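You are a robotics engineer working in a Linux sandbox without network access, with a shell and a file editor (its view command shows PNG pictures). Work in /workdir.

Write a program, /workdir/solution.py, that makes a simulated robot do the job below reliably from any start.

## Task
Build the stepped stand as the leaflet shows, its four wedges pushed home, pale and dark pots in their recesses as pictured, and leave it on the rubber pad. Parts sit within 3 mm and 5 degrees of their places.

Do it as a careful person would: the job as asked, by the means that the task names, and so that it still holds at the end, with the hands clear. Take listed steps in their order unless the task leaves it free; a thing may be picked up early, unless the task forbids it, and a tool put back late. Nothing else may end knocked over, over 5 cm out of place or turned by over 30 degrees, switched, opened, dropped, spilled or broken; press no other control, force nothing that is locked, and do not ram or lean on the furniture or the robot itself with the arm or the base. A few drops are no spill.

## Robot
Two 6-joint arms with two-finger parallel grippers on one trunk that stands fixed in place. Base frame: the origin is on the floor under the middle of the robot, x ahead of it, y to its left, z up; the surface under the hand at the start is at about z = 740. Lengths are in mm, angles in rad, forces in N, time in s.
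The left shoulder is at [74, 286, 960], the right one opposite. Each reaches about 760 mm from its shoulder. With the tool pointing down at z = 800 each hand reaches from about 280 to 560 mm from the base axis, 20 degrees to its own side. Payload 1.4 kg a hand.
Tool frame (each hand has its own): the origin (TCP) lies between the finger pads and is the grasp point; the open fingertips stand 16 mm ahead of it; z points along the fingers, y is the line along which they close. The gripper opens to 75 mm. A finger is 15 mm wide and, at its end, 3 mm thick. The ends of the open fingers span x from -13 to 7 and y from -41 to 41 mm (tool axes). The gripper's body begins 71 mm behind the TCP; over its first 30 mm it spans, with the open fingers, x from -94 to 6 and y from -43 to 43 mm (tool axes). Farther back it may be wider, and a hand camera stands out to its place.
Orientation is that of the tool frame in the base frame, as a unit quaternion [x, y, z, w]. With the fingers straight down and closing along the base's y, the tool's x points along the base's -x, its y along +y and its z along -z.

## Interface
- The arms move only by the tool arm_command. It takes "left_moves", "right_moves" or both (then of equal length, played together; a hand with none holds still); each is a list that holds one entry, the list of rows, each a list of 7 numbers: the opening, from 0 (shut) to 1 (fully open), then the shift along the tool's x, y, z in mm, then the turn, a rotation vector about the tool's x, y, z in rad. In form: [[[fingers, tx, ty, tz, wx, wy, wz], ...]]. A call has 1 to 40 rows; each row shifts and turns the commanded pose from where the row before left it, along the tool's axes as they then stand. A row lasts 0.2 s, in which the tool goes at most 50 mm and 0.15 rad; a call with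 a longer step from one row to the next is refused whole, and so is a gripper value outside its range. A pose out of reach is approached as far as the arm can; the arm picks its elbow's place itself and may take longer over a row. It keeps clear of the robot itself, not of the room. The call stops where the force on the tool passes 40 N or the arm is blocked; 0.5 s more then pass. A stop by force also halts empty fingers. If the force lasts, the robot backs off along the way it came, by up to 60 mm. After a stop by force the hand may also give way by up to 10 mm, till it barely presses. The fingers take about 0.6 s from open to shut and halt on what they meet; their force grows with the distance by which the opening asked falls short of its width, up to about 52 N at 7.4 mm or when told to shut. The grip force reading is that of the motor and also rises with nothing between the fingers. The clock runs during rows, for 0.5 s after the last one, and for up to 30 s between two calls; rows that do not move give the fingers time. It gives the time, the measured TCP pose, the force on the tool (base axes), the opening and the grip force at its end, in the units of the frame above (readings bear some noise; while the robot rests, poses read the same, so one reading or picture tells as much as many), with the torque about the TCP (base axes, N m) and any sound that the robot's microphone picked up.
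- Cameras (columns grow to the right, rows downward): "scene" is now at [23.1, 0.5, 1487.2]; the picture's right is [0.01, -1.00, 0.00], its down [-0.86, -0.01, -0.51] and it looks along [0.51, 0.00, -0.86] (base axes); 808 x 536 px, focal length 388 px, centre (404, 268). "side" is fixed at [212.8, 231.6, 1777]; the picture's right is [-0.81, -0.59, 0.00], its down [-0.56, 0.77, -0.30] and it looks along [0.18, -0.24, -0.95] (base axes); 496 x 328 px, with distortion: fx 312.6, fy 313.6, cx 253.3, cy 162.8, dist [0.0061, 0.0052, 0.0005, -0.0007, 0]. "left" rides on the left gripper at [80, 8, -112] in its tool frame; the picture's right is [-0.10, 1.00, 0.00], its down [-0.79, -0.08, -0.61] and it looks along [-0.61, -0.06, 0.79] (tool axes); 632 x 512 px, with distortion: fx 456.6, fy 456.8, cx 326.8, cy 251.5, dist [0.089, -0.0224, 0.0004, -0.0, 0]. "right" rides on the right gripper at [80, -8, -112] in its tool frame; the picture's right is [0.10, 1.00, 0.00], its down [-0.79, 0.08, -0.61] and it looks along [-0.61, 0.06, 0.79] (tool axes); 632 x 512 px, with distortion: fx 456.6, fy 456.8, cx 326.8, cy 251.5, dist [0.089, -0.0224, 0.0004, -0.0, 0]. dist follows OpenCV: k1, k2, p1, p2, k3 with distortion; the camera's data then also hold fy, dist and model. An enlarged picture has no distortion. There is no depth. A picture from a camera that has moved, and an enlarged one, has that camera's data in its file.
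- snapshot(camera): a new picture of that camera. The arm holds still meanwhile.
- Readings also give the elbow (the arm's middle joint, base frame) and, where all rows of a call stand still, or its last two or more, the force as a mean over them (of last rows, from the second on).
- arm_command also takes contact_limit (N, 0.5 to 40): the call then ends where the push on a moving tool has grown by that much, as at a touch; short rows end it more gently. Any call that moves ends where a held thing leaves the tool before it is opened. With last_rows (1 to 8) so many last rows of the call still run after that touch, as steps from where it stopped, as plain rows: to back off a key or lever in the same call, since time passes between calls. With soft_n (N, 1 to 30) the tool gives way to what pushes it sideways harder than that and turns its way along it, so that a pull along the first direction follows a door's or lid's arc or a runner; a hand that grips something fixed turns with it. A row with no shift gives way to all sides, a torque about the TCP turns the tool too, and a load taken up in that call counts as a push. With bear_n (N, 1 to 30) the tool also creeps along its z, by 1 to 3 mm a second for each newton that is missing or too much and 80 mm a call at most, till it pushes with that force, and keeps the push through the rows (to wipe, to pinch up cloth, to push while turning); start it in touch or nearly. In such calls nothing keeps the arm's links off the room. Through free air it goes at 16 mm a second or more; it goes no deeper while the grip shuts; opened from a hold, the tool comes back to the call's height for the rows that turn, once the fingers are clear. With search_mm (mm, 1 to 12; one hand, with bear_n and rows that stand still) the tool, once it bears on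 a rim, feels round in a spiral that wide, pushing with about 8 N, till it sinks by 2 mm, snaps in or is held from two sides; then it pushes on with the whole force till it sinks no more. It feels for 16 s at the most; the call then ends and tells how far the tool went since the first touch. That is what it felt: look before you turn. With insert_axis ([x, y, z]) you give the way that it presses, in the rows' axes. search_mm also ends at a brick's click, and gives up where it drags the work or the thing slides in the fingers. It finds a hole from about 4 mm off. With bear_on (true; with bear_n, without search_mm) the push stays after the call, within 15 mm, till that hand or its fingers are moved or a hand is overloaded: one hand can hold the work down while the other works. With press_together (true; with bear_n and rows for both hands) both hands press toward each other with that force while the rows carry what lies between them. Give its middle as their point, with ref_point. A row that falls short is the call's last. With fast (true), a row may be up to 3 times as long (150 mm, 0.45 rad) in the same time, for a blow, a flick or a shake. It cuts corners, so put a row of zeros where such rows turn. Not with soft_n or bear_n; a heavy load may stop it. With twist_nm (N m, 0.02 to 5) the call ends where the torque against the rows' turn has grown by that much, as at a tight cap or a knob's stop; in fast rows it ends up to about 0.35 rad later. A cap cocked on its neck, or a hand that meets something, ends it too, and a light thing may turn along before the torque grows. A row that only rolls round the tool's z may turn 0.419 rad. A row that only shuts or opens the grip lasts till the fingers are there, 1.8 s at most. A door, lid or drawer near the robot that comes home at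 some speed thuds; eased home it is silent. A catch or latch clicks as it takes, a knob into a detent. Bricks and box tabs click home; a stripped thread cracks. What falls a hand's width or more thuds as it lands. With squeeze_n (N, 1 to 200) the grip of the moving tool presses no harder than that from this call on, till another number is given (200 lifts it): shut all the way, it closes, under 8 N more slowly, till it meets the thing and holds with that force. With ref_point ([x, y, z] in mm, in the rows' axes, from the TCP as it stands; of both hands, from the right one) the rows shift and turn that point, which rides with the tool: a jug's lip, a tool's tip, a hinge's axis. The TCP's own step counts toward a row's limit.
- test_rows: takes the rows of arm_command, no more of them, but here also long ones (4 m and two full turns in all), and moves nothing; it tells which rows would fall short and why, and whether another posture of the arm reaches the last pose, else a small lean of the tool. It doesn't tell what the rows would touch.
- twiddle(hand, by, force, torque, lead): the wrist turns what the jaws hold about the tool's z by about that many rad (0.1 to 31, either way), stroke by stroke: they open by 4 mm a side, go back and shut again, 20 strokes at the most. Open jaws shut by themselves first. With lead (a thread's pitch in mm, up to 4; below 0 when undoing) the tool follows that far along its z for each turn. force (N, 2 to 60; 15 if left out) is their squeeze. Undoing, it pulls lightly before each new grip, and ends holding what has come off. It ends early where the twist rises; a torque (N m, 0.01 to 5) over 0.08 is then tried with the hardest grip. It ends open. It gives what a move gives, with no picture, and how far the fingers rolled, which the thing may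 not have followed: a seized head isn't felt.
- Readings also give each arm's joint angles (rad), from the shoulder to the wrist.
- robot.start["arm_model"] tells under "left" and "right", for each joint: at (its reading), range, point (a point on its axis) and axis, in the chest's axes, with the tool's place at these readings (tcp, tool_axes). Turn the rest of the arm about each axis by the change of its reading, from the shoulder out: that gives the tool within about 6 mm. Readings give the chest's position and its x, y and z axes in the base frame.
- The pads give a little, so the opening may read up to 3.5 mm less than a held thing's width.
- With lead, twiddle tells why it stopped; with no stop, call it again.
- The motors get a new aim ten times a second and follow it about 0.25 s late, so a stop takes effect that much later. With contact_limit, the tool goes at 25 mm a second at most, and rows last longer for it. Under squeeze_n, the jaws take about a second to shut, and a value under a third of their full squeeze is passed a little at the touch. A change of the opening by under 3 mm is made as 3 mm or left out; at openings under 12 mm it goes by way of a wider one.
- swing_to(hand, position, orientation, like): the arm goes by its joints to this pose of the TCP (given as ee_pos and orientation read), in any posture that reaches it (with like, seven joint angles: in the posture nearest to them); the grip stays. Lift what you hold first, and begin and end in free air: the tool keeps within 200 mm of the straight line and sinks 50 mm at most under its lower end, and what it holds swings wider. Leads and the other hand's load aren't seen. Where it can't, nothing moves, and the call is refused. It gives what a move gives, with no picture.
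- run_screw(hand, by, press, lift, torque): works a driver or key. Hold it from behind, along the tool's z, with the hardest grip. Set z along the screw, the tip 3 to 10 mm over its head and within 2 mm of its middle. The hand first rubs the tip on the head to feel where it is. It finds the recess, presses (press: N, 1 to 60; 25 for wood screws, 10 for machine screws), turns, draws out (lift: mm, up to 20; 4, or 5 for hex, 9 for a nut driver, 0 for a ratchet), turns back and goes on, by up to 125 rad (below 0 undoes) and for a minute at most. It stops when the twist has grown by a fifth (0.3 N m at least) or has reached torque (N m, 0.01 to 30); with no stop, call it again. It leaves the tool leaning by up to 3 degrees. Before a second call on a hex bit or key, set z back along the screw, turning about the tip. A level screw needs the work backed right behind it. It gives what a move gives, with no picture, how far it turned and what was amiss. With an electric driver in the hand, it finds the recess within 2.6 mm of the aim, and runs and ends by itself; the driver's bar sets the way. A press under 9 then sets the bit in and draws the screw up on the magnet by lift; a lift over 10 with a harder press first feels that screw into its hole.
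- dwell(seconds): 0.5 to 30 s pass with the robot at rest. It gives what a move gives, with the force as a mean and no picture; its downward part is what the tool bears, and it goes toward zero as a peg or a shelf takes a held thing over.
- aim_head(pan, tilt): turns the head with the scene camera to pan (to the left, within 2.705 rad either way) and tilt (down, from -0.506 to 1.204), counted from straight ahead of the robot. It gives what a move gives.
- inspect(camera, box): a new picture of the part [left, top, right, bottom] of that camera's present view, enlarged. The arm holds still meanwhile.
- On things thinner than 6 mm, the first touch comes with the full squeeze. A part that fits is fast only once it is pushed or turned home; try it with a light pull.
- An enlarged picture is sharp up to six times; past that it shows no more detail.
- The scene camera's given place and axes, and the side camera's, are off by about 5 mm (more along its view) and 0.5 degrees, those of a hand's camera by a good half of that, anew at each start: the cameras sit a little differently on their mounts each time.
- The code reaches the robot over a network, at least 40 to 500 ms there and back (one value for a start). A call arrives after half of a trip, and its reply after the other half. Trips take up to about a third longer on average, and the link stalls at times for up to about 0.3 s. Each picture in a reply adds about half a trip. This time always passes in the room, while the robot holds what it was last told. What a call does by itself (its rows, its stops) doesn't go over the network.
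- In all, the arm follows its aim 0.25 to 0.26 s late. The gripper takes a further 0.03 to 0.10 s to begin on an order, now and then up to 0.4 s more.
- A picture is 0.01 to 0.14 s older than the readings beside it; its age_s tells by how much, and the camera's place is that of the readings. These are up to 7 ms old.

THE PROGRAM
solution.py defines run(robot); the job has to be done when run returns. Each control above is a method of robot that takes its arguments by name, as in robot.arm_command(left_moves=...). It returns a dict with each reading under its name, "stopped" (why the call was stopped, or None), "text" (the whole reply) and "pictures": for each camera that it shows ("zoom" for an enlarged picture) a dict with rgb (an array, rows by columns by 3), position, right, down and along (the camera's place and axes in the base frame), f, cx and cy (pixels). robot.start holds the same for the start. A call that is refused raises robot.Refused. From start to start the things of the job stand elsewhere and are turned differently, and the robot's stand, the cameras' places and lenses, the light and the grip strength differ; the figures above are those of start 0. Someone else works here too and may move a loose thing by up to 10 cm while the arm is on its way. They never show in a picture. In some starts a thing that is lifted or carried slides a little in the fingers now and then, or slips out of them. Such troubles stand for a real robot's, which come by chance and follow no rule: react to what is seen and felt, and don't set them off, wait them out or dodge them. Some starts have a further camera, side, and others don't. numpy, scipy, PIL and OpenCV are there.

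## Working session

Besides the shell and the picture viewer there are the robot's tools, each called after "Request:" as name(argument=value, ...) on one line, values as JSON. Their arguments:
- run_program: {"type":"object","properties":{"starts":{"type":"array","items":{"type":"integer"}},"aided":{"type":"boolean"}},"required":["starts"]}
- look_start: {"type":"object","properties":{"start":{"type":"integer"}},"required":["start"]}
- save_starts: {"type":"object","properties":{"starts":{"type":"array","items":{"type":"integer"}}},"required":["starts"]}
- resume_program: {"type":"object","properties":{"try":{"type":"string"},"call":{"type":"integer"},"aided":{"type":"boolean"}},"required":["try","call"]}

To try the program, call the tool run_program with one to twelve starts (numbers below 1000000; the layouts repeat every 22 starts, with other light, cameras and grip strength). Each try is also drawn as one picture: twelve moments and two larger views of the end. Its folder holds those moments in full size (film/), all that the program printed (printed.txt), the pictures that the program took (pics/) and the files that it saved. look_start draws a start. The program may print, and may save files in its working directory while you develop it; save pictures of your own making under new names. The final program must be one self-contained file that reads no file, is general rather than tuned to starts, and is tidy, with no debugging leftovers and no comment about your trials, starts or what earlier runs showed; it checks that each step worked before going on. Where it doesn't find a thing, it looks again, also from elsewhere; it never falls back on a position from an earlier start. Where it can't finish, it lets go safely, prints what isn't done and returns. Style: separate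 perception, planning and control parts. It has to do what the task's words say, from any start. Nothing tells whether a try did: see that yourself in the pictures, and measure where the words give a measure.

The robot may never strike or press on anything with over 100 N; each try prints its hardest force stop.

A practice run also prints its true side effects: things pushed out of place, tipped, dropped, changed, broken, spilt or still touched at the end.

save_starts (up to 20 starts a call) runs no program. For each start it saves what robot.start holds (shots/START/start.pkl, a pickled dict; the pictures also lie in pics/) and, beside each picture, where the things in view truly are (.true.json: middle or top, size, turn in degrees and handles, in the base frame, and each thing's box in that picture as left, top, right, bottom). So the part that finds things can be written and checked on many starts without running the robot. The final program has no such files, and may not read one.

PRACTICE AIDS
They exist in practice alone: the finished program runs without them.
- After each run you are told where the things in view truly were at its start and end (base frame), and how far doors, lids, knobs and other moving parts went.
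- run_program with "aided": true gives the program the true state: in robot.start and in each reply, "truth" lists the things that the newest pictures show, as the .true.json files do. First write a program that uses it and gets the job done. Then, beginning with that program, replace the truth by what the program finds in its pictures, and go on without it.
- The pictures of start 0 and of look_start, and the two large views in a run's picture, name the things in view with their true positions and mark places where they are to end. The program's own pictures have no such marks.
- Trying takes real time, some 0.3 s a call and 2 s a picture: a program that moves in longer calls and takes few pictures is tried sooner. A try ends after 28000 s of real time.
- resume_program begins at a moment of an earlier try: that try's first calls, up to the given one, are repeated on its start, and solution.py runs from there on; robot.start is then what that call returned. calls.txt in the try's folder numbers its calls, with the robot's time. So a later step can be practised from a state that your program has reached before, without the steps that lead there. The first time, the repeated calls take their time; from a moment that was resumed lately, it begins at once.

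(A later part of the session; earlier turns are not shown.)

```bash
cd /workdir && cat src/j_job.py
```

```text
# ---------------------------------------------------------------- the job

SCOOP = 12.0


def board_grasps():
    return [Grasp((x, 0, 88), X, 12, lean, merit=-0.15 * abs(lean - 30) - 0.2 * abs(x - 28), spare=18)
            for x in (18, 28, 38) for lean in range(15, 60, 5)]


def stretcher_grasps():
    return [Grasp((0, y, -4.5), -Y, 32, lean, tip, merit=-0.15 * abs(lean - 30) - 0.1 * abs(y) - 1.5 * abs(tip))
            for y in (0, 15, 30) for lean in range(15, 50, 5) for tip in (0, 3, 6, 9)]


def wedge_grasps():
    """The hand leans to the wedge's -x side and has its camera there."""
    return [Grasp((0, 0, 30), X, 7, lean, merit=-0.1 * abs(lean - 30), spare=12) for lean in range(8, 58, 2)]


def blind_wedge_grasps():
    """The hand stands almost upright, with its camera on the wedge's +x side."""
    return [Grasp((0, 0, 30), -X, 7, lean, merit=-0.3 * abs(lean + 8), spare=12) for lean in range(-20, 0, 2)]


def shelf_grasps():
    return [Grasp((0, y, 1.5), -Y, 58, lean, tip, merit=-0.15 * abs(lean - 25) - 0.1 * abs(y - 35) - 1.5 * abs(tip))
            for y in (10, 35) for lean in range(15, 50, 5) for tip in (0, 3, 6)]


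def sign_grasps(side):
    return [Grasp((0, side * y, 27), -side * Y, 6, lean, side * tip, spare=16,
                  merit=-0.15 * abs(lean - 30) - 0.05 * abs(y - 20) - 1.5 * abs(tip))
            for y in (0, 20, 40, 60) for lean in range(15, 65, 5) for tip in (0, 3, 6, 9)]


@functools.cache
def pot_grasps():
    """Round the whole pot or, where there is no room for that, by one wall."""
    leans = range(-15, 70, 5)
    return [Grasp((0, 0, 34), X, 46, lean, 0, -0.15 * abs(lean - 25) - 0.4 * (abs(turn) + abs(18 - spare)), spare, 0, turn)
            for lean in leans for turn, spare in ((0, 18), (0, 12), (12, 20), (-12, 20), (22, 24), (-22, 24))] \
        + [Grasp((2, side * 20.6, 39), X, 4, lean, 0, -18 - 0.15 * abs(lean - 20) - 0.3 * abs(turn), 15, side * -6.2, turn)
           for lean in leans for side in (1, -1) for turn in (0, 13, -13, 25, -25)]


def rim_grasps():
    """The far rim of a shelf's recess."""
    return [Grasp((24.5, y, RECESS_Z + 0.7), -Y, 9, lean, merit=-0.2 * lean, spare=11)
            for y in (RECESS_Y, -RECESS_Y) for lean in range(5, 40, 5)]


def rakes(shape):
    """The open fingertips behind a flat part, just over the table."""
    height = shape.high[2] - shape.low[2]
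    return [Grasp((shape.high[0] + 10 + height * math.tan(math.radians(lean)), 0, shape.low[2] + 3), X, 60, lean,
                  merit=-0.2 * lean) for lean in range(20, 70, 5)]


def in_mortise(x, depth, up, droop):
    """A stretcher's pose in the first board's frame: so deep in a mortise, so far over its floor, its far end drooping."""
    return pose((x, 6, MORTISE_Z - 7 + up), rot(X * -math.radians(droop))) @ pose((0, TENON_END - depth, 6))


def standing(T):
    """The nearest pose that is upright on the pad."""
    return pose((*T[:2, 3], PAD_Z), rot(Z * yaw_of(T)))


def resting_poses(shape):
    """How a part may lie on the table, and the turns about the vertical that tell those poses apart."""
    turns = range(-180 // len(shape.symmetries), 180 // len(shape.symmetries), 5 if shape is POT else 2)
    return [(pose(Z * (TABLE_Z - shape.low[2])), turns)]


class Job:
    def __init__(self, robot):
        self.rig, self.world = Rig(robot), World()
        self.eyes = Eyes(self.rig, self.world)
        self.hands = Hands(self.rig, self.world, self.eyes)
        self.left, self.right = self.rig.arms
        self.used, self.boards, self.frame, self.pale, self.stand = [], [], [], [], None

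    # -- finding things

    def outlooks(self, low, high):
        """Views of a rectangle of the table: the scene camera's, then, while a free hand goes from place to place over
        it, the scene camera's again and that hand's."""
        hands, eyes = self.hands, self.eyes
        yield eyes.tiles(low, high)
        for y, x in itertools.product(*(np.linspace(a, b, 2 * math.ceil((b - a) / 330) + 1)[1::2]
                                        for a, b in zip(low[::-1], high[::-1]))):
            arm = self.left if y > 0 else self.right
            poses = [hand_pose((np.clip(x - back, 240, 440), y, 1010), X, lean) for back, lean in ((60, -15), (140, 0), (220, 10))]
            poses = [T for T in poses if not arm.held and hands.planner(arm).ease([T])]
            if poses:
                hands.travel(arm, poses[0])
                yield eyes.tiles(low, high)
                if eyes.look(arm):
                    yield [eyes.hand_view(arm)]

    def seek(self, low, high, search):
        """Searches a rectangle from more and more places until the search, given the views, tells of success."""
        found = any(search(views) for views in self.outlooks(low, high))
        self.make_way()
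        return found

    def make_way(self):
        for arm in self.rig.arms:
            if not arm.held:
                self.hands.park(arm)

    def around(self, low, high):
        """A rectangle given from the pad's middle."""
        return self.world.pad.T[:2, 3] + low, self.world.pad.T[:2, 3] + high

    def start_up(self):
        """Takes the arms out of sight, finds the pad and sets up the hands' cameras."""
        eyes, world = self.eyes, self.world
        for arm, y in ((self.left, 400), (self.right, -360)):
            above = [shifted(arm.tool.T, Z * up) for up in (50, 25, 0)]
            arm.glide([next((T for T in above if arm.slack(T) > 0.06), above[-1])])
            arm.swing(hand_pose((300, y, 1015), X, 15))
        for y in (-50, 60, -160):
            eyes.face((380, y))
            pads = eyes.search([eyes.wide], (150, -350), (650, 250), "pad", PAD, pose(Z * PAD_Z), range(-20, 21), least=0.5)
            if pads:
                break
        else:
            raise Trouble("the pad is not to be seen")
        world.set_pad(pads[0].T)
        for arm in self.rig.arms:
            pictures = []
            arm.glide([hand_pose((400, 330 if arm.sign > 0 else world.pad.T[1, 3] - 300, 1050), X, 62)])
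            for opening in (75, 41, 14):
                arm.set_fingers(opening)
                pictures.append((self.rig.picture(arm.side), arm.opening))
            eyes.calibrate_hand(arm, pictures)
            arm.glide([self.hands.rest_pose(arm)])
        eyes.face(world.pad.T[:2, 3])
        eyes.calibrate_head([eyes.wide, eyes.scene_view(corners_of([world.pad]))])

    def survey(self):
        """Finds the kit on the table."""
        eyes, world = self.eyes, self.world
        low, high = self.around((-170, -450), (340, 450))
        near = range(-12, 13, 2)
        kit = (("board", BOARD, 2, pose(Z * 745), near, 0.4), ("shelf", SHELF, 3, *resting_poses(SHELF)[0], 0.65),
               ("stretcher", STRETCHER, 2, *resting_poses(STRETCHER)[0], 0.65), ("pot", POT, 6, *resting_poses(POT)[0], 0.65))

        def search(views):
            first = not world.parts
            for name, shape, count, rest, turns, least in kit:
                world.parts += eyes.search(views, low, high, name, shape, rest, turns, count - len(world.of(shape)), least=least)
            if first:
                eyes.calibrate_head(views)
            if len(world.of(BOARD)) == 2 and not world.of(RACK):
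                self.boards = sorted(world.of(BOARD), key=lambda b: -b.T[1, 3])
                rack = Body("rack", RACK, shifted(between(*(b.T for b in self.boards), 0.5), -5 * Z), doubt=ON_TABLE)
                world.fixtures.append(rack)
                eyes.fit(views, [rack, *self.boards], [rack, *self.boards]).keep()
            if not world.of(SIGN):
                self.find_sign(views)
            if not world.of(LEAFLET):
                world.fixtures += eyes.search(views, *self.around((150, -300), (400, 300)), "leaflet", LEAFLET,
                                              pose(Z * TABLE_Z), range(-20, 21), least=0.4)
            return world.of(SIGN) and all(len(world.of(shape)) == count for _, shape, count, *_ in kit)

        if not self.seek(low, high, search):
            raise Trouble("not all of the kit is to be seen")
        self.stand = Body("stand", None, world.pad.T @ pose((-10, -14, 0)))

    def find_sign(self, views):
        """The sign is as green as the table; its holder's front rib shows where it stands."""
        for rib in self.eyes.search(views, *self.around((130, -250), (340, 250)), "rib", SIGN_RIB, pose(Z * TABLE_Z),
                                    range(-20, 21, 2), 3, least=0.4):
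            holder = Body("sign holder", SIGN_HOLDER, rib.T, doubt=ON_TABLE)
            sign = Body("sign", SIGN, pose(Z * 5), holder, spread((0.4, 6, 0.05), (0.05, 1, 0.3)))
            fit = self.eyes.fit(views, [holder, sign], [holder, sign])
            if self.eyes.confirms(fit, sign, 0.65):
                fit.keep()
                sign.attach(None)
                self.world.fixtures.append(holder)
                self.world.parts.append(sign)
                return

    def warm_up(self):
        """Lets each hand see the table from a few sides, which tells its arm's errors."""
        pad = self.world.pad
        for arm, looks in ((self.left, (((-20, 220, 130), X, 10), ((20, 200, 110), -Y, 25))),
                           (self.right, (((0, -130, 250), X, 15), ((0, -80, 200), X, 30)))):
            for point, front, lean in looks:
                self.hands.travel(arm, hand_pose(pad.at(point), front, lean))
                self.eyes.look(arm)
            if arm is self.left:
                self.hands.park(arm)

    def loose(self, *shapes):
        return [b for shape in shapes for b in self.world.of(shape) if b not in self.used]

    def review(self, *shapes):
        """Makes sure that loose parts of some kinds have stayed where they were."""
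        parts = [b for b in self.loose(*shapes) if not b.parent]
        if parts:
            view = self.eyes.scene_view(corners_of(parts))
            for part in parts:
                if self.eyes.misses(view, part):
                    raise Lost(part)

    def find(self, part):
        """Searches for a part where it was, round there, then all over the table; tells whether it was found."""
        eyes, world = self.eyes, self.world
        part.doubt, part.surprise = ON_TABLE, spread((4, 12, 0.1), (0.1, 0.1, 4))
        if eyes.check([part], least=0.65):
            return True

        def search(views):
            for rest, turns in resting_poses(part.shape):
                for body in eyes.search(views, low, high, part.name, part.shape, rest, turns):
                    part.T, part.doubt = body.T, body.doubt
                    return True

        world.parts.remove(part)
        table, reach = self.around((-180, -450), (450, 480)), 130 + part.shape.high.max()
        low, high = np.clip([part.T[:2, 3] - reach, part.T[:2, 3] + reach], *table)
        found = self.seek(low, high, search)
        if not found:
            low, high = table
            found = self.seek(low, high, search)
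        world.parts.append(part)
        self.note("find", part.name, found, P6(part.T))
        return found

    def attempt(self, step, *arguments):
        """Does a step; after a mishap, finds what went astray or backs off, and does it again."""
        mishap = None
        for _ in range(5):
            try:
                if mishap:
                    self.recover(mishap)
                return step(*arguments)
            except Trouble as trouble:
                self.note("TROUBLE", trouble, *([P6(trouble.part.T), TRUE(trouble.part.name)] if isinstance(trouble, Lost) else []))
                mishap = trouble
        raise mishap

    def recover(self, mishap):
        part = mishap.part if isinstance(mishap, Lost) else None
        for arm in self.rig.arms:
            if part and arm.held is part:
                self.hands.forget(arm)
            elif self.world.pad and not (arm.held and arm.held.shape is BOARD):
                self.hands.withdraw(arm)
        if self.world.pad:
            self.make_way()
        if part and not self.find(part):
            raise Lost(part)
        if self.frame and self.frame[0].parent is self.stand:
            self.watch(2.0)

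    # -- getting hold of parts

    def fetch(self, arm, parts, grasps, later, ignore=(), doubt=ON_TABLE):
        """Picks up one of some like parts with a grasp that suits its later poses; where there is no such grasp, first
        moves the part to where there is."""
        hands = self.hands
        if arm.held:
            return arm.held
        part = self.right.held if self.right.held in parts else self.easiest(arm, parts, grasps, later, ignore)
        for _ in range(3):
            grasp = not part.parent and hands.choose(arm, part, grasps, later, ignore)
            if grasp:
                hands.take(arm, part, grasp, doubt)
                hands.lift(arm, 25)
                return part
            if part.shape in (STRETCHER, SHELF):
                self.shift(arm, part, grasps, later)
            else:
                self.pass_on(arm, part, grasps, later, ignore, doubt)
        raise Trouble("the %s can't be taken" % part.name)

    def shift(self, arm, part, grasps, later):
        """Rakes a flat part nearer, or drags a shelf away from the trunk, to where the hand can span it."""
        hands, start = self.hands, part.T if part.T[0, 0] > 0 else part.T @ part.shape.symmetries[1]
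        for way in sorted([*range(-200, -10, 10), *range(20, 80, 10)], key=abs):
            goal = start @ pose(X * (way + math.copysign(12, way)))
            part.T = start @ pose(X * way)
            fits = self.room_at(part, goal, 4) and hands.choose(arm, part, grasps, later)
            part.T = start
            means = rakes(part.shape) if way < 0 else rim_grasps() * (part.shape is SHELF)
            grasp = fits and hands.choose(arm, part, means, [shifted(goal, 3 * Z)], turnable=False)
            if grasp:
                return hands.slide(arm, part, grasp, goal, pinch=way > 0)
        raise Trouble("the %s is out of reach" % part.name)

    def room_at(self, part, T, room):
        others = [b for b in self.world.things() + self.world.fences[:1] if b is not part and b.shape is not TABLE]
        return Obstacles(others).clearance([(part.shape, T, 0)], room) >= room

    def easiest(self, arm, parts, grasps, later, ignore):
        """Of like parts, the one that is best taken next."""
        def rank(part):
            grasp = self.hands.choose(arm, part, grasps, later, ignore)
            if grasp:
                return grasp.merit
            return -60 if self.hands.choose(arm, part, grasps, (), ignore) else -100 - part.T[0, 3]

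        return max(parts, key=rank) if len(parts) > 1 else parts[0]

    def spots(self, part, taker):
        """Where a part may be set down for a new grip."""
        if part.shape is WEDGE:
            spots = [self.frame[2 + index].T @ pose((0, y, 6), rot(Z * math.radians(turn)))
                     for index, y, turn in ((1, 0, 0), (0, 0, 90), (0, 40, -30), (0, 0, 0))]
< truncated lines 317-373 >
...epth, up=1.0, droop=3.0):
            return board.T @ in_mortise(x, depth, up, droop)

        def measure():
            board.doubt, board.surprise = spread(0.3, 0.15), spread(1.5, 0.7)
            hands.measure(arm, [board], corners_of([board, part]))

        self.hold(self.right, board)
        later = [place(-20, 0), place(TENON, 0)]
        self.review(STRETCHER)
        part = self.fetch(arm, self.loose(STRETCHER), stretcher_grasps(), later)
        hands.carry(arm, lambda: place(-20, 4), measure)
        joint = Joint(place, 16, Z, (1.1, 2.4), tip, -board.T[:3, 1])
        hands.insert(arm, joint, measure)
        for beyond in (3, 7, 12):
            arm.glide([hands.tool_for(arm, place(TENON + beyond, 0.3))], 0.15)
            measure()
            self.note("home", joint.depth(part), arm.force)
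            if joint.depth(part) > TENON - 1.5:
                break
        arm.glide([hands.tool_for(arm, place(TENON + 2, 0, DROOP))], 0.15)
        measure()
        self.note("lowered", apply(inv(board.T), part.at(tip)), arm.force)
        hands.let_go(arm)
        self.used.append(part)

    def second_board(self):
        if self.right.held is self.boards[0]:
            self.hands.let_go(self.right)
        self.hands.park(self.left)
        self.stand_board(self.right, self.boards[1], self.stand.T @ pose(Y * (TENON_END + 15)))
        self.hands.let_go(self.right)
        self.frame = [*self.boards, *sorted(self.world.of(STRETCHER), key=lambda b: b.T[0, 3])]

    def measure_tenons(self, arm, loose=0.15):
        """Finds the stretchers that hang in the first board; loose is how far they may have been raised, in degrees."""
        first, second, *stretchers = self.frame
        first.doubt, first.surprise = hinged(spread((0.3, 0.3, 0.1), (0.3, 0.05, 0.2)), -6 * Y), spread(1.5, 1)
        for part in stretchers:
            part.doubt = hinged(spread((0.2, 0.4, 0.05), (loose, 0.05, 0.2)), -Y * BOARD_Y)
            part.surprise = hinged(spread((0.6, 2, 0.1), (2 * loose, 0.1, 1.2)), -Y * BOARD_Y)
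        free = [first, *stretchers] + [second] * (arm.held is second)
        if not self.eyes.look(arm, free, stretchers, corners_of(stretchers + [second])):
            raise Trouble("the stretchers can't be made out")

    def tenon_ends(self):
        return np.array([part.at((0, TENON_END, -6)) for part in self.frame[2:]])

    def raise_tenons(self):
        """Tilts the first board back until the stretchers' free ends are higher than the second board's mortises."""
        hands, arm, (first, _, *stretchers) = self.hands, self.right, self.frame
        for part, x in zip(stretchers, MORTISE_X):
            part.parent, part.local = first, in_mortise(x, TENON, 0, DROOP)
        upright, tilt = standing(first.T), 5.0
        for _ in range(6):
            T = turned(upright, upright[:3, 0] * math.radians(tilt), apply(upright, -6 * Y))
            arm.glide([hands.tool_for(arm, shifted(T, -4 * Z))], 0.15)
            self.measure_tenons(arm)
            short = PAD_Z + 31 - self.tenon_ends()[:, 2].mean()
            self.note("tilt", tilt, P6(first.T), short, *[P6(p.local) for p in stretchers], TRUE("stretcher"))
            if short < 1.5:
                return
            tilt += min(4.5, short / 3.3)
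        raise Trouble("the stretchers' ends don't rise")

    def thread_on(self):
        """The second board leans back, reaches under the tenons' ends with its mortises' lower edges, scoops them up
        and straightens over them."""
        hands, arm, second = self.hands, self.left, self.boards[1]
        edges = np.array([(x, -6, MORTISE_Z - 7) for x in MORTISE_X])
        edge = edges.mean(0)

        def level():
            ends = self.tenon_ends()
            along = unit((ends[1] - ends[0]) * (1, 1, 0))
            return pose(ends.mean(0), np.array([along, np.cross(Z, along), Z]).T)

        def place(depth, up, lean, frame=None):
            return (level() if frame is None else frame) @ pose((0, -depth, up), rot(X * -math.radians(lean))) @ pose(-edge)

        def depths():
            return -apply(inv(level()), second.at(edges))[:, 1]

        self.hold(self.right, self.boards[0])
        self.hold(arm, second, [self.stand.T @ pose(Y * BOARD_Y), second.T @ pose(Z * 6, rot(X * -math.radians(SCOOP)))])
        self.raise_tenons()
        arm.bear()
        arm.glide([shifted(arm.tool.T, Z * 8)], 0.3)
        for reach in (1.9, 1.9, 1.2, 2.6, 1.9, 1.2, 2.6):
            hands.bring(arm, place(-5, -3.5, SCOOP), edge, 2.0)
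            self.measure_tenons(arm)
            for _ in range(5):
                hands.bring(arm, place(reach, -3.5, SCOOP), edge, 0.7)
                self.measure_tenons(arm)
                miss = apply(inv(place(reach, -3.5, SCOOP)), second.at(edge)) - edge
                self.note("reach", depths(), miss)
                if np.abs(depths() - reach).max() < 0.8 and np.abs(miss).max() < 1.6:
                    break
            frame = level()
            arm.glide([hands.tool_for(arm, place(*stage, frame)) for stage in
                       ((reach, 3.5, SCOOP), (5, 3.5, SCOOP / 2), (10, 2.5, 0), (16, 1.5, -1))], 0.1)
            self.measure_tenons(arm, 0.5)
            self.note("scooped", depths(), arm.force, TRUE("stretcher"), TRUE("board"))
            if depths().min() > 8:
                return
            arm.glide([hands.tool_for(arm, place(-6, 1.5, 0, frame))], 0.15)
            for part, x in zip(self.frame[2:], MORTISE_X):
                part.local = in_mortise(x, TENON, 0, DROOP)
        raise Trouble("the second board does not go onto the tenons")

    def close_frame(self):
        hands, left, right = self.hands, self.left, self.right
        first, second, *stretchers = self.frame
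        left.glide([shifted(left.tool.T, -10 * first.T[:3, 1])], 0.15)
        upright = standing(first.T)
        right.glide([hands.tool_for(right, shifted(upright, -4 * Z))], 0.15)
        for part, x in zip(stretchers, MORTISE_X):
            part.local = in_mortise(x, TENON, 0, -0.5)
        for beyond in (3, 7, 10, 14, 18):
            left.glide([hands.tool_for(left, upright @ pose((0, 2 * BOARD_Y - beyond, 1.5)))], 0.15)
            self.measure_tenons(left, 0.5)
            spans = apply(inv(first.T) @ second.T, [(x, 0, MORTISE_Z) for x in MORTISE_X])[:, 1]
            self.note("spans", beyond, spans, P6(inv(first.T) @ second.T), left.force)
            if beyond > 3 and spans.max() < 2 * BOARD_Y + 1:
                break
        if spans.max() > 2 * BOARD_Y + 3:
            raise Trouble("the frame does not close")
        middle = between(first.T, second.T, 0.5)
        hands.let_go(left)
        hands.let_go(right)
        hands.park(left)
        hands.park(right)
        self.stand.T = standing(middle)
        places = [-Y * BOARD_Y, Y * BOARD_Y] + [(x, 0, MORTISE_Z - 1) for x in MORTISE_X]
        for part, place in zip(self.frame, places):
            part.parent, part.local = self.stand, pose(place)
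        self.watch(2.0)
        self.watch(0.5)

    def slacken(self, amount=0.3):
        """Allows for the stand having been nudged, and for the play of its joints."""
        plays = [spread((1, 1, 0.01), (0.01, 0.01, 0.5))] + [spread((0.3, 1, 0.1), (0.5, 0.02, 0.5))] * 2 \
            + [spread((0.4, 1, 0.1), (0.02, 1, 0.3))] * 2
        for body, play in zip([self.stand, *self.frame], plays):
            body.doubt, body.surprise = amount ** 2 * play, 9 * play
        return [self.stand, *self.frame]

    def watch(self, amount=1.0):
        free = self.slacken(amount)
        fit = self.eyes.fit([self.eyes.scene_view(corners_of(self.frame))], self.frame, free)
        fit.keep()
        for part in free:
            self.note(part.name, P6(part.local), fit.support(part))

    # -- the wedges

    def find_wedges(self):
        eyes, world = self.eyes, self.world
        low, high = self.around((-170, -450), (380, -120))
        self.review(POT)

        def search(views):
            for holder in eyes.search(views, low, high, "wedge holder", WEDGE_HOLDER, pose(Z * TABLE_Z), range(-12, 13, 2)):
                wedges = [Body("wedge", WEDGE, holder.T @ pose((0, y, 5)), doubt=spread((1, 0.5, 0.05), 1))
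                          for y in (51, 17, -17, -51)]
                fit = eyes.fit(views, [holder, *wedges], wedges)
                if sum(eyes.confirms(fit, wedge) for wedge in wedges) >= 2:
                    fit.keep()
                    world.fixtures.append(holder)
                    world.parts += wedges
                    return True

        if not self.seek(low, high, search):
            raise Trouble("the wedges are not to be seen")

    def wedge_joint(self, side, index):
        """A wedge starts close to the board and goes on along the slot's outer end, clear of the mortise's floor."""
        stretcher = self.frame[2 + index]

        def path(depth):
            tilt = np.interp(depth, (3, 8, 13, 17), (4.7, 4.0, 4.0, WEDGE_TAPER))
            out = SLOT_END - 6 - max(depth, 0) * math.tan(math.radians(tilt + WEDGE_TAPER)) - np.interp(depth, (3, 8), (2.2, 0))
            R = rot(X * -side * math.radians(tilt)) @ np.array([-side * Y, side * X, Z]).T
            return stretcher.T @ pose((0, side * out, 6 - depth), R)

        return Joint(path, WEDGE_HOME, stretcher.T[:3, 0], (0.7, 2.2), light=9, firm=13,
                     aside=side * stretcher.T[:3, 1], enough=1.5)

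    def wedge(self, side, index):
        hands, joint = self.hands, self.wedge_joint(side, index)
        arm = self.left if side > 0 else self.right
        self.review(POT)

        def hover():
            return shifted(joint.path(-14), 5 * joint.aside)

        def measure():
            hands.measure(arm, self.slacken(), apply(joint.path(0), 2 * WEDGE.corners))

        part = self.fetch(arm, [max(self.loose(WEDGE), key=lambda b: (bool(b.parent), b.T[1, 3]))],
                          blind_wedge_grasps() if (side, index) == (-1, 1) else wedge_grasps(),
                          [hover(), joint.path(WEDGE_HOME)], self.world.of(WEDGE_HOLDER) + [self.frame[2 + index]],
                          spread((1, 1, 0.1), 1.5))
        hands.carry(arm, hover, measure)
        hands.insert(arm, joint, measure)
        self.note("seated", P6(inv(self.frame[2 + index].T) @ part.T))
        hands.let_go(arm, self.stand, Z * 25 + Y * side * 10)
        part.doubt = spread((0.3, 0.3, 1.5), 1)
        seen = self.eyes.look(arm, [part, *self.slacken()], [part])
        self.note("wedge depth", seen, joint.depth(part), P6(inv(self.frame[2 + index].T) @ part.T), TRUE("wedge"))
        self.used.append(part)
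        hands.park(arm)

    # -- shelves, sign and pots

    def bridge(self, x, z):
        """The pose midway between the same point of both boards."""
        ends = [board.at((x, 0, z)) for board in self.boards]
        across = unit(ends[1] - ends[0])
        ahead = unit(np.cross(across, Z))
        return pose(np.mean(ends, 0), np.array([ahead, across, np.cross(ahead, across)]).T)

    def leave(self, arm, joint):
        """Lets a part go in its place and makes sure that it sits there."""
        part, goal = arm.held, joint.path(joint.home)
        self.hands.let_go(arm, self.stand)
        part.T, part.doubt = goal, spread(1, 0.7)
        seen = self.eyes.look(arm, [part], scene=corners_of([part]))
        self.note("left", part.name, seen, P6(inv(goal) @ part.T))
        self.used.append(part)

    def shelf(self, level):
        hands, arm = self.hands, self.left
        self.review(SHELF)
        joint = Joint(lambda depth: self.bridge(STEP_X[level], STEP_Z[level] + 10 - depth), 10, self.stand.T[:3, 1], (0.9, 3.0),
                      enough=1.2)

        def hover():
            return joint.path(-10) @ pose(-6 * X)

        def measure():
            hands.measure(arm, self.slacken()[:3], corners_of([arm.held]))

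        self.fetch(arm, self.loose(SHELF), shelf_grasps(), [hover(), joint.path(10)])
        hands.carry(arm, hover, measure)
        hands.insert(arm, joint, measure)
        self.leave(arm, joint)

    def sign(self):
        hands, part = self.hands, self.world.of(SIGN)[0]

        def path(depth):
            return self.bridge(POST_X, SLOT_Z - depth)

        def measure():
            hands.measure(arm, self.slacken()[:3], corners_of([part]))

        self.make_way()
        later = [path(-34), path(NOTCH_DEPTH)]
        if part.parent:
            arm = self.left if self.left.held else self.right
        else:
            arm = self.left if hands.choose(self.left, part, sign_grasps(1), later) else self.right
        self.fetch(arm, [part], sign_grasps(arm.sign), later, doubt=spread((1, 3, 0.1), (0.1, 2, 0.5)))
        hands.carry(arm, lambda: path(-34), measure)
        hands.insert(arm, Joint(lambda depth: path(depth - 22), 16, self.stand.T[:3, 0], (1.5, 4), light=0, firm=0), measure)
        joint = Joint(path, NOTCH_DEPTH, self.stand.T[:3, 1], (1.0, 3))
        hands.insert(arm, joint, measure)
        self.leave(arm, joint)
        hands.park(arm)

    def sort_pots(self):
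        self.review(POT)
        pots = self.world.of(POT)
        view = self.eyes.scene_view(corners_of(pots))
        pots.sort(key=lambda part: self.eyes.shade(view, part))
        self.note("shades", *[self.eyes.shade(view, part) for part in pots])
        self.pale = pots[3:]

    def pot(self, level, side):
        hands, arm = self.hands, self.right
        shelf = sorted(self.world.of(SHELF), key=lambda b: b.T[2, 3])[level]
        joint = Joint(lambda depth: shelf.T @ pose((0, side * RECESS_Y, 10 - depth)), 4, self.stand.T[:3, 1], (1.6, 2.4),
                      light=1, firm=1)
        later = [joint.path(-10), joint.path(4)]

        def measure():
            hands.measure(arm, self.slacken()[:1])

        self.make_way()
        self.review(POT)
        self.fetch(arm, [b for b in self.loose(POT) if (b in self.pale) == (PALE_SIDE[level] == side)], pot_grasps(), later)
        hands.carry(arm, lambda: joint.path(-12) @ pose(-4 * X), measure)
        hands.insert(arm, joint, measure)
        self.leave(arm, joint)

    def note(self, *values):
        pass

    def steps(self):
        return [(self.start_up,), (self.survey,), (self.warm_up,), (self.first_board,)] \
            + [(self.stretcher, x) for x in MORTISE_X[::-1]] \
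            + [(self.second_board,), (self.thread_on,), (self.close_frame,), (self.find_wedges,)] \
            + [(self.wedge, side, index) for index in (0, 1) for side in (-1, 1)] \
            + [(self.shelf, level) for level in range(3)] + [(self.sign,), (self.sort_pots,)] \
            + [(self.pot, level, side) for level in range(3) for side in (1, -1)]

    def run(self, first=0):
        for self.done, step in list(enumerate(self.steps()))[first:]:
            self.attempt(*step)
        self.hands.park(self.right)


def run(robot):
    Job(robot).run()
```

```bash
cd /workdir && sed -n 262,330p src/j_job.py
```

```text
    # -- getting hold of parts

    def fetch(self, arm, parts, grasps, later, ignore=(), doubt=ON_TABLE):
        """Picks up one of some like parts with a grasp that suits its later poses; where there is no such grasp, first
        moves the part to where there is."""
        hands = self.hands
        if arm.held:
            return arm.held
        part = self.right.held if self.right.held in parts else self.easiest(arm, parts, grasps, later, ignore)
        for _ in range(3):
            grasp = not part.parent and hands.choose(arm, part, grasps, later, ignore)
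            if grasp:
                hands.take(arm, part, grasp, doubt)
                hands.lift(arm, 25)
                return part
            if part.shape in (STRETCHER, SHELF):
                self.shift(arm, part, grasps, later)
            else:
                self.pass_on(arm, part, grasps, later, ignore, doubt)
        raise Trouble("the %s can't be taken" % part.name)

    def shift(self, arm, part, grasps, later):
        """Rakes a flat part nearer, or drags a shelf away from the trunk, to where the hand can span it."""
        hands, start = self.hands, part.T if part.T[0, 0] > 0 else part.T @ part.shape.symmetries[1]
        for way in sorted([*range(-200, -10, 10), *range(20, 80, 10)], key=abs):
            goal = start @ pose(X * (way + math.copysign(12, way)))
            part.T = start @ pose(X * way)
            fits = self.room_at(part, goal, 4) and hands.choose(arm, part, grasps, later)
            part.T = start
            means = rakes(part.shape) if way < 0 else rim_grasps() * (part.shape is SHELF)
            grasp = fits and hands.choose(arm, part, means, [shifted(goal, 3 * Z)], turnable=False)
            if grasp:
                return hands.slide(arm, part, grasp, goal, pinch=way > 0)
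        raise Trouble("the %s is out of reach" % part.name)

    def room_at(self, part, T, room):
        others = [b for b in self.world.things() + self.world.fences[:1] if b is not part and b.shape is not TABLE]
        return Obstacles(others).clearance([(part.shape, T, 0)], room) >= room

    def easiest(self, arm, parts, grasps, later, ignore):
        """Of like parts, the one that is best taken next."""
        def rank(part):
            grasp = self.hands.choose(arm, part, grasps, later, ignore)
            if grasp:
                return grasp.merit
            return -60 if self.hands.choose(arm, part, grasps, (), ignore) else -100 - part.T[0, 3]

        return max(parts, key=rank) if len(parts) > 1 else parts[0]

    def spots(self, part, taker):
        """Where a part may be set down for a new grip."""
        if part.shape is WEDGE:
            spots = [self.frame[2 + index].T @ pose((0, y, 6), rot(Z * math.radians(turn)))
                     for index, y, turn in ((1, 0, 0), (0, 0, 90), (0, 40, -30), (0, 0, 0))]
            return spots[taker is self.right:]
        spots = [self.world.pad.T @ pose((x, y, TABLE_Z - PAD_Z)) for x in range(-100, 240, 30) for y in range(-370, -160, 30)]
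        spots = [T for T in spots if self.room_at(part, T, 22)]
        return sorted(spots, key=lambda T: np.linalg.norm(T[:3, 3] - part.T[:3, 3]))

    def pass_on(self, taker, part, grasps, later, ignore, doubt):
        """Sets a part down where a hand can take it the way it is needed."""
        hands, giver, start = self.hands, self.right, part.local
        self.make_way()
        for spot in self.spots(part, taker):
            holder, part.parent, part.local = part.parent, None, spot
            second = hands.choose(taker, part, grasps, later, ignore)
            part.parent, part.local = holder, start
            if second and giver.held:
```

```bash
cd /workdir && cat src/h_arm.py src/i_hands.py
```

```text
# ---------------------------------------------------------------- control

class Lost(Trouble):
    """A part is not where it was, on the table or in a hand."""

    def __init__(self, part):
        super().__init__("the %s went astray" % part.name)
        self.part = part


class Rig:
    """The link to the robot; every reply brings both arms up to date."""

    def __init__(self, robot):
        self.robot = robot
        self.arms = self.left, self.right = Arm(self, "left"), Arm(self, "right")

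    def call(self, name, **arguments):
        reply = getattr(self.robot, name)(**arguments)
        for arm in self.arms:
            arm.take_in(reply)
        return reply

    def picture(self, camera, box=None):
        reply = self.robot.snapshot(camera=camera) if box is None else self.robot.inspect(camera=camera, box=box)
        return next(iter(reply["pictures"].values()))


class Arm:
    """One arm. Poses given to it and told by it are true poses in the room, not readings."""

    STROKE = 75.0
    STIFFNESS = np.array([80.0, 80, 80, 10, 10, 10]) * 1000

    def __init__(self, rig, side):
        start = rig.robot.start
        self.rig, self.side, self.sign = rig, side, 1 if side == "left" else -1
        self.kin = Kinematics(start["arm_model"][side], np.array(start["chest position"]))
        self.calibration = Calibration(self.kin, self.kin.inverse(hand_pose((400, 150 * self.sign, 820), X)))
        self.tool = Body("hand", palm_shape(self.sign), np.eye(4))
        self.tool.surprise = spread(3.5, 0.6)
        self.fingers = [Body("finger", shape, np.eye(4), self.tool) for shape in FINGERS]
        self.link_solids = link_solids(self.kin)
        self.links = [Body("link", shape, T) for shape, T in self.link_solids]
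        self.held = self.grasp = self.grip_width = self.effort = self.load = None
        self.take_in(start)
        self.camera = Body("camera", None, inv(self.read) @ camera_pose(start["pictures"][side]), self.tool,
                           spread((3, 3, 5), 0.35))
        self.aim, self.order = self.read, min(self.opening, self.STROKE)
        self.lead, self.sense, self.friction = np.zeros(6), np.zeros(6), np.array([2.5, 3.5, 2, 2.5, 3, 3.5]) / 1000

    def take_in(self, reply):
        self.q = np.array(reply[self.side + "_joint angles"])[[0, 1, 3, 4, 5, 6]]
        told = pose(reply[self.side + "_ee_pos"], Rotation.from_quat(reply[self.side + "_orientation"]).as_matrix())
        self.read = between(told, self.kin.forward(self.q), 0.5)
        self.opening = reply[self.side + "_opening"]
        self.force = np.array(reply[self.side + "_ft_force"])
        self.calibration.follow(self.q, self.read)
        self.refresh()

    def refresh(self):
        self.tool.T = self.calibration.true_pose()
        for finger, (_, T) in zip(self.fingers, finger_poses(self.opening)):
            finger.local = T
        for link, frame, (_, T) in zip(self.links, self.kin.frames(self.q)[1:], self.link_solids):
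            link.T = frame @ T

    def bodies(self):
        return [self.tool] + self.fingers + self.links

    def posture(self, T):
        return self.calibration.posture_for(T)

    def slack(self, T):
        return self.kin.slack(self.posture(T))

    def solids(self, T, opening):
        """The shapes of the hand and the links, their poses and their berths, if the tool were at this pose."""
        frames = self.kin.frames(self.posture(T))[1:]
        return [(shape, T @ local, 0) for shape, local in finger_poses(opening)] + [(self.tool.shape, T, 4)] \
            + [(shape, frame @ local, 6) for frame, (shape, local) in zip(frames, self.link_solids)]

    def _send(self, aims, **options):
        """Plays rows through the given aims."""
        rows = []
        for aim in aims:
            d, w = gap(self.aim, aim)
            n = 1 + int(max(np.linalg.norm(d) / 48, np.linalg.norm(w) / 0.145))
            for i in range(n):
                step = inv(between(self.aim, aim, i / n)) @ between(self.aim, aim, (i + 1) / n)
                rows.append([self.order / self.STROKE, *map(float, step[:3, 3]), *map(float, rotvec(step))])
            self.aim = aim
        for i in range(0, len(rows), 40):
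            reply = self.rig.call("arm_command", **{self.side + "_moves": [rows[i:i + 40]]}, **options)
            stopped = reply["stopped"] or "out of reach" in reply["text"] and "out of reach"
            if stopped:
                self.aim, self.lead = self.read, np.zeros(6)
                break
        for arm in self.rig.arms:
            if arm.held and (arm.opening < arm.grip_width - 3 or arm is self and "left the tool" in reply["text"]):
                raise Lost(arm.held)
        return stopped

    def play(self, poses, **options):
        """Sends the tool through poses, one to a row; tells why it was stopped, if it was."""
        postures = [self.posture(T) for T in poses]
        if any(q is None for q in postures):
            raise Trouble("a place is out of reach")
        aims = []
        for before, q in zip([self.q] + postures, postures):
            self.sense = np.clip(self.sense + (q - before) / 0.003, -1, 1)
            aims.append(self.kin.forward(q + self.lead + self.friction * self.sense + self._strain(q)))
        return self._send(aims, **options)

    def _strain(self, q):
        """How far the soft joints must be asked beyond a posture to bear the load and to exert the effort there, each
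        a force and the point of the tool at which it acts."""
        wrench = np.zeros(6)
        for force, point in filter(None, (self.load, self.effort)):
            wrench += np.r_[force, np.cross(self.kin.forward(q)[:3, :3] @ point, force)]
        return self.kin.jacobian(q).T @ wrench / self.STIFFNESS

    def bear(self):
        """Takes the held part's weight."""
        weight, centre = self.held.shape.heft
        self.load = weight * Z, apply(self.held.local, centre)

    def glide(self, waypoints, pace=1.0):
        """Goes along straight lines through the waypoints, gently at their ends."""
        poses, A = [], self.tool.T
        for B in waypoints:
            d, w = gap(A, B)
            n = math.ceil(max(np.linalg.norm(d) / 26, np.linalg.norm(w) / 0.085) / pace + 0.6)
            poses += [between(A, B, 0.5 - 0.5 * math.cos(math.pi * i / n)) for i in range(1, n + 1)]
            A = B
        stopped = self.play(poses + [A] * 2)
        if stopped:
            raise Trouble("the %s arm was stopped: %s" % (self.side, stopped))

    def swing(self, T):
        """Goes to a pose with all joints turning evenly, so that none comes to its end on the way."""
        turn = self.posture(T) - self.q
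        shares = 0.5 - 0.5 * np.cos(np.linspace(0, math.pi, 5 + int(np.abs(turn).max() / 0.06)))
        self.play([self.kin.forward(self.q + s * turn) for s in shares[1:]] + [T] * 2)

    def correct(self, T):
        """Learns from how the tool has missed the pose that it was sent to."""
        weights = np.array([1, 1, 1, 120, 120, 120])
        miss = np.linalg.lstsq(self.kin.jacobian(self.q) * weights[:, None], np.concatenate(gap(self.tool.T, T)) * weights,
                               rcond=0.02)[0]
        self.lead = np.clip(self.lead + 0.6 * miss, -0.05, 0.05)

    def settle(self, T, within=0.8, point=(0, 0, 0), tries=3):
        """Works off what friction and load leave between the tool, at a point of it, and a pose; never by force."""
        for _ in range(tries):
            miss = apply(T, point) - self.tool.at(point)
            if np.linalg.norm(miss) < within and np.linalg.norm(gap(self.tool.T, T)[1]) < 0.012 * within:
                return
            if np.linalg.norm(miss) > 6 and self.force @ unit(miss) < -10:
                self.relax()
                raise Trouble("the %s arm has met something" % self.side)
            self.correct(T)
            self.play([T] * 3)

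    def move(self, T, within=0.8, point=(0, 0, 0), pace=0.5):
        self.glide([T], pace)
        self.settle(T, within, point)

    def set_fingers(self, width):
        self.order = float(np.clip(width, 0, self.STROKE))
        self._send([self.aim])

    def relax(self):
        """Lets the tool stop pressing on anything."""
        self.sense, self.lead, self.effort, self.load = np.zeros(6), 0.5 * self.lead, None, None
        self.play([self.tool.T] * 2)


# ---------------------------------------------------------------- control: taking, carrying and letting go

PINCH = np.array([-1.0, 0.0, 11.0])
HOVER = 45.0


class Grasp:
    """A pose of the tool in a part's frame: the fingertips pinch over a point and reach down to its level. The faces
    that they meet may slope; the hand may be tipped or turned against them, and they come round as it closes."""

    def __init__(self, point, front, width, lean, tip=0.0, merit=0.0, spare=14.0, slope=0.0, turn=0.0):
        T = hand_pose((0, 0, 0), rot(Z * math.radians(turn)) @ front, lean, slope + tip)
        self.width, self.opening, self.merit = width, min(width + spare, Arm.STROKE), merit
        self.axis, self.point = hand_pose((0, 0, 0), front, 0, slope)[:3, 1], np.asarray(point, float)
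        lowest = min(apply(T @ local, shape.solids[0])[:, 2].min() for shape, local in finger_poses(self.opening))
        self.T = shifted(T, self.point - (*apply(T, PINCH)[:2], lowest))


class Joint:
    """How a part goes into its place."""

    def __init__(self, path, home, across, play, point=(0, 0, 0), way=-Z, light=3.0, firm=3.0, aside=0.0, enough=2.0):
        self.path, self.home, self.way = path, home, way    # its pose at each depth, its last depth, its direction
        self.point, self.across, self.play = point, across, play    # what enters, the tight way, play that and the other way
        self.light, self.firm, self.aside = light, firm, aside    # forces to enter and to go home, the side to keep to
        self.entered, self.enough = min(0.5 * home, 6.0), enough    # the depth that is past the rim, what may lack at home

    def depth(self, part):
        return (part.at(self.point) - apply(self.path(0), self.point)) @ self.way

    def miss(self, part):
        return part.at(self.point) - apply(self.path(self.depth(part)), self.point)


class Hands:
    """Moves of the arms that are planned round the room and checked by the cameras."""

    def __init__(self, rig, world, eyes):
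        self.rig, self.world, self.eyes = rig, world, eyes

    def planner(self, arm, ignore=(), opening=None):
        return Planner(arm, self.world, [a for a in self.rig.arms if a is not arm], ignore, opening)

    def travel(self, arm, T, ignore=()):
        route = self.planner(arm, ignore).route(T)
        arm.lead = 0.5 * arm.lead
        arm.glide(route, 0.8 if arm.held else 1.0)
        arm.settle(T, 4.0)

    def carry(self, arm, place, measure):
        """Takes the held part to the pose that place() gives, and measures it before it sinks in among other things."""
        self.travel(arm, self.planner(arm).clear_above(self.tool_for(arm, place())))
        measure()
        if np.linalg.norm(gap(arm.held.T, place())[0]) > 8:
            arm.move(self.tool_for(arm, place()), 4.0)
            measure()

    def withdraw(self, arm):
        """Stops pressing and rises clear."""
        arm.relax()
        if arm.held:
            arm.bear()
        arm.glide([self.planner(arm).clear_above(arm.tool.T)], 0.4)

    def rest_pose(self, arm):
        if arm.sign > 0:
            return hand_pose((300, 400, 1000), X, 15)
        return hand_pose((290, self.world.pad.T[1, 3] - 350, 1015), X, 15)

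    def park(self, arm):
        if np.linalg.norm(gap(arm.tool.T, self.rest_pose(arm))[0]) > 30:
            self.travel(arm, self.rest_pose(arm))

    def choose(self, arm, part, grasps, later=(), ignore=(), turnable=True):
        """The best grasp that can be taken where the part is and kept at its later poses, or None. A part that looks
        the same from several sides is renamed to suit."""
        now, then = self.planner(arm, ignore), self.planner(arm, [part, *ignore])
        best, top, start = None, -np.inf, part.T
        for grasp in sorted(grasps, key=lambda g: -g.merit):
            if grasp.merit + 30 <= top:
                break
            now.opening = then.opening = grasp.opening
            kept = None
            for symmetry in part.shape.symmetries[:None if turnable else 1]:
                ease = now.ease([shifted(start @ symmetry @ grasp.T, Z * up) for up in (3, HOVER)])
                if ease > 0 and grasp.merit + ease > top:
                    kept = then.ease([T @ grasp.T for T in later]) if kept is None else kept
                    if kept > 0 and grasp.merit + min(ease, kept) > top:
                        best, top, part.T = grasp, grasp.merit + min(ease, kept), start @ symmetry
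        return best

    def sight(self, arm, part):
        """Measures a part with the hand's camera, and makes sure that those about it have not been moved."""
        if not self.eyes.look(arm, [part]):
            raise Lost(part)
        for other in self.eyes.absent:
            if self.eyes.misses(self.eyes.scene_view(corners_of([other])), other):
                raise Lost(other)

    def approach(self, arm, part, grasp, doubt):
        """Sets the open fingers to a grasp, finding the part again from close by."""
        arm.order = grasp.opening
        self.travel(arm, self.planner(arm).clear_above(shifted(part.T @ grasp.T, Z * HOVER)))
        part.doubt, part.surprise = doubt, 6 * doubt
        self.sight(arm, part)
        arm.move(shifted(part.T @ grasp.T, Z * 16), 1.5)
        part.doubt = part.doubt + 0.1 * doubt
        self.sight(arm, part)
        arm.move(shifted(part.T @ grasp.T, Z * 2.5), 1.5)
        arm.move(part.T @ grasp.T, 0.9, PINCH)

    def slide(self, arm, part, grasp, T, pinch):
        """Moves a flat part over the table to a pose, pinched or only with the fingertips behind it."""
        self.approach(arm, part, grasp, ON_TABLE)
        slack = T[:3, 0] * (0 if pinch else 8)
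        if pinch:
            arm.set_fingers(0)
        arm.glide([shifted(T @ grasp.T, -slack)], 0.25)
        if pinch:
            arm.set_fingers(grasp.opening)
        arm.glide([T @ grasp.T, shifted(T @ grasp.T, Z * HOVER)], 0.5)
        part.T, part.doubt = T, 2 * ON_TABLE
        self.sight(arm, part)

    def take(self, arm, part, grasp, doubt=ON_TABLE):
        """Closes the fingers on a part."""
        self.approach(arm, part, grasp, doubt)
        arm.set_fingers(0)
        if not grasp.width - 4.5 < arm.opening < grasp.width + 3:
            arm.set_fingers(grasp.opening)
            arm.glide([shifted(arm.tool.T, Z * HOVER)], 0.5)
            raise Lost(part)
        arm.held, arm.grip_width, arm.grasp = part, arm.opening, grasp
        part.attach(arm.tool)
        across = part.local[:3, :3] @ grasp.axis
        part.local = turned(part.local, np.cross(across, Y * np.sign(across[1])), PINCH)
        part.local = shifted(part.local, -Y * apply(part.local, grasp.point)[1])
        back = block_diag(*[part.local[:3, :3].T] * 2)
        part.surprise = hinged(back @ spread((4, 0.5, 4), (1.2, 6, 1.2)) @ back.T, apply(inv(part.local), PINCH))
        part.doubt = spread(0.4, 0.6) + 0.02 * part.surprise

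    def lift(self, arm, height):
        arm.bear()
        arm.glide([shifted(arm.tool.T, Z * height)], 0.4)
        self.measure(arm)

    def measure(self, arm, others=(), scene=None):
        """Finds the held part in the hand, and other bodies with it."""
        part, usual = arm.held, arm.held.surprise
        for part.surprise in (usual, 6 * usual):
            seen = self.eyes.look(arm, [part, *others], need=[], scene=scene, expect=[part])
            if seen:
                break
            scene = corners_of([part]) if scene is None else scene
        part.surprise = usual
        if not seen:
            raise Trouble("the %s can't be made out in the hand" % part.name)

    def tool_for(self, arm, T):
        """The pose of the tool that gives the held part this pose."""
        return T @ inv(arm.held.local)

    def bring(self, arm, T, point=(0, 0, 0), within=0.8):
        """Takes the held part straight to a pose, most exactly at a point of it."""
        arm.move(self.tool_for(arm, T), within, apply(arm.held.local, point))

    def line_up(self, arm, joint, measure, offset):
        """Brings the held part to just before its opening, always the same way, so that the joints' friction repeats."""
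        for again in range(6):
            poses = [self.tool_for(arm, shifted(joint.path(depth), offset)) for depth in (-5, -5, -5, -3.8, -2.6, -1.6, -1.3, -1.3)]
            arm.play(poses)
            arm.correct(poses[-1])
            measure()
            miss, allowed = joint.miss(arm.held) - offset, 1 + 0.15 * again
            self.note("line", miss, joint.depth(arm.held))
            if (np.abs([miss @ joint.across, np.linalg.norm(miss)]) < 0.55 * allowed * np.array(joint.play)).all():
                return

    def drive(self, arm, joint, offset, vigour=1.0):
        """Slides the held part into its joint, pressing the harder the less it advances and keeping it from tilting."""
        part, force, twist = arm.held, 0.0, np.zeros(3)
        for _ in range(30):
            before = joint.depth(part)
            aside = joint.aside * (force > 0) * (1.5 * vigour ** 2 + 0.15 * force)
            arm.effort = force * joint.way + aside, apply(part.local, joint.point)
            steps = (1, 2, 3, 4, 4) if force else (1.2, 2.4, 3.6, 4.8, 6, 6)
            poses = [shifted(joint.path(min(before + step, joint.home + 1)), offset) for step in steps]
            arm.play([self.tool_for(arm, turned(T, twist, apply(T, joint.point))) for T in poses])
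            depth = joint.depth(part)
            tilt = gap(part.T, joint.path(depth))[1]
            twist = np.clip(0.8 * twist + 0.6 * tilt, -0.1, 0.1) * (force > 0)
            self.note("drive", force, depth, joint.miss(part), np.degrees(tilt), arm.force)
            if depth < before + 2:
                most = vigour * (joint.light if depth < 0.3 * joint.home else joint.firm)
                if force >= most:
                    break
                force = min(most, force + max(3, force / 2))
        arm.effort = None
        arm.play([self.tool_for(arm, joint.path(joint.depth(part) - 0.2 * force))] * 4)

    def insert(self, arm, joint, measure):
        """Lines the held part up by sight and pushes it home; where it lands on the rim, tries again a little aside."""
        part = arm.held
        self.bring(arm, joint.path(-5), joint.point, 2.0)
        for side, vigour in ((0, 1), (0, 1), (1, 1), (-1, 1), (0, 1.5), (2, 1), (-2, 1), (0, 2.2)):
            offset = 1.2 * side * joint.play[0] * joint.across
            self.line_up(arm, joint, measure, offset)
            self.drive(arm, joint, offset, vigour)
            measure()
            self.note("driven", joint.depth(part), TRUE(part.name))
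            if joint.depth(part) > joint.entered:
                break
            self.bring(arm, joint.path(-6), joint.point, 2.5)
        else:
            raise Trouble("the %s does not go into its place" % part.name)
        for vigour in (1.3, 1.6, 1.9):
            if joint.depth(part) > joint.home - joint.enough:
                return
            self.drive(arm, joint, 0, vigour)
            measure()
            self.note("driven again", joint.depth(part), TRUE(part.name))

    def set_down(self, arm, T):
        """Stands the held part on a level surface."""
        part = arm.held
        self.carry(arm, lambda: shifted(T, Z * 14), lambda: self.measure(arm))
        self.bring(arm, shifted(T, Z * 2))
        arm.load = None
        arm.glide([self.tool_for(arm, shifted(T, -Z * 2))], 0.1)
        self.let_go(arm)
        part.T = pose((*part.T[:2, 3], T[2, 3]), rot(Z * yaw_of(part.T)))
        part.doubt = ON_TABLE
        self.sight(arm, part)

    def note(self, *values):
        pass

    def let_go(self, arm, parent=None, way=Z * HOVER):
        part = arm.held
        arm.relax()
        part.attach(parent)
        arm.held, part.surprise = None, spread(2, 2)
        arm.set_fingers(arm.grasp.opening)
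        arm.glide([shifted(arm.tool.T, way)], 0.5)

    def forget(self, arm):
        """Gives up a part that has left the hand."""
        part, arm.held = arm.held, None
        part.attach(None)
        arm.relax()
        arm.set_fingers(arm.grasp.opening)
        arm.glide([shifted(arm.tool.T, Z * 20)], 0.5)
        part.T = pose((*part.T[:2, 3], TABLE_Z - part.shape.low[2]), rot(Z * yaw_of(part.T)))
```

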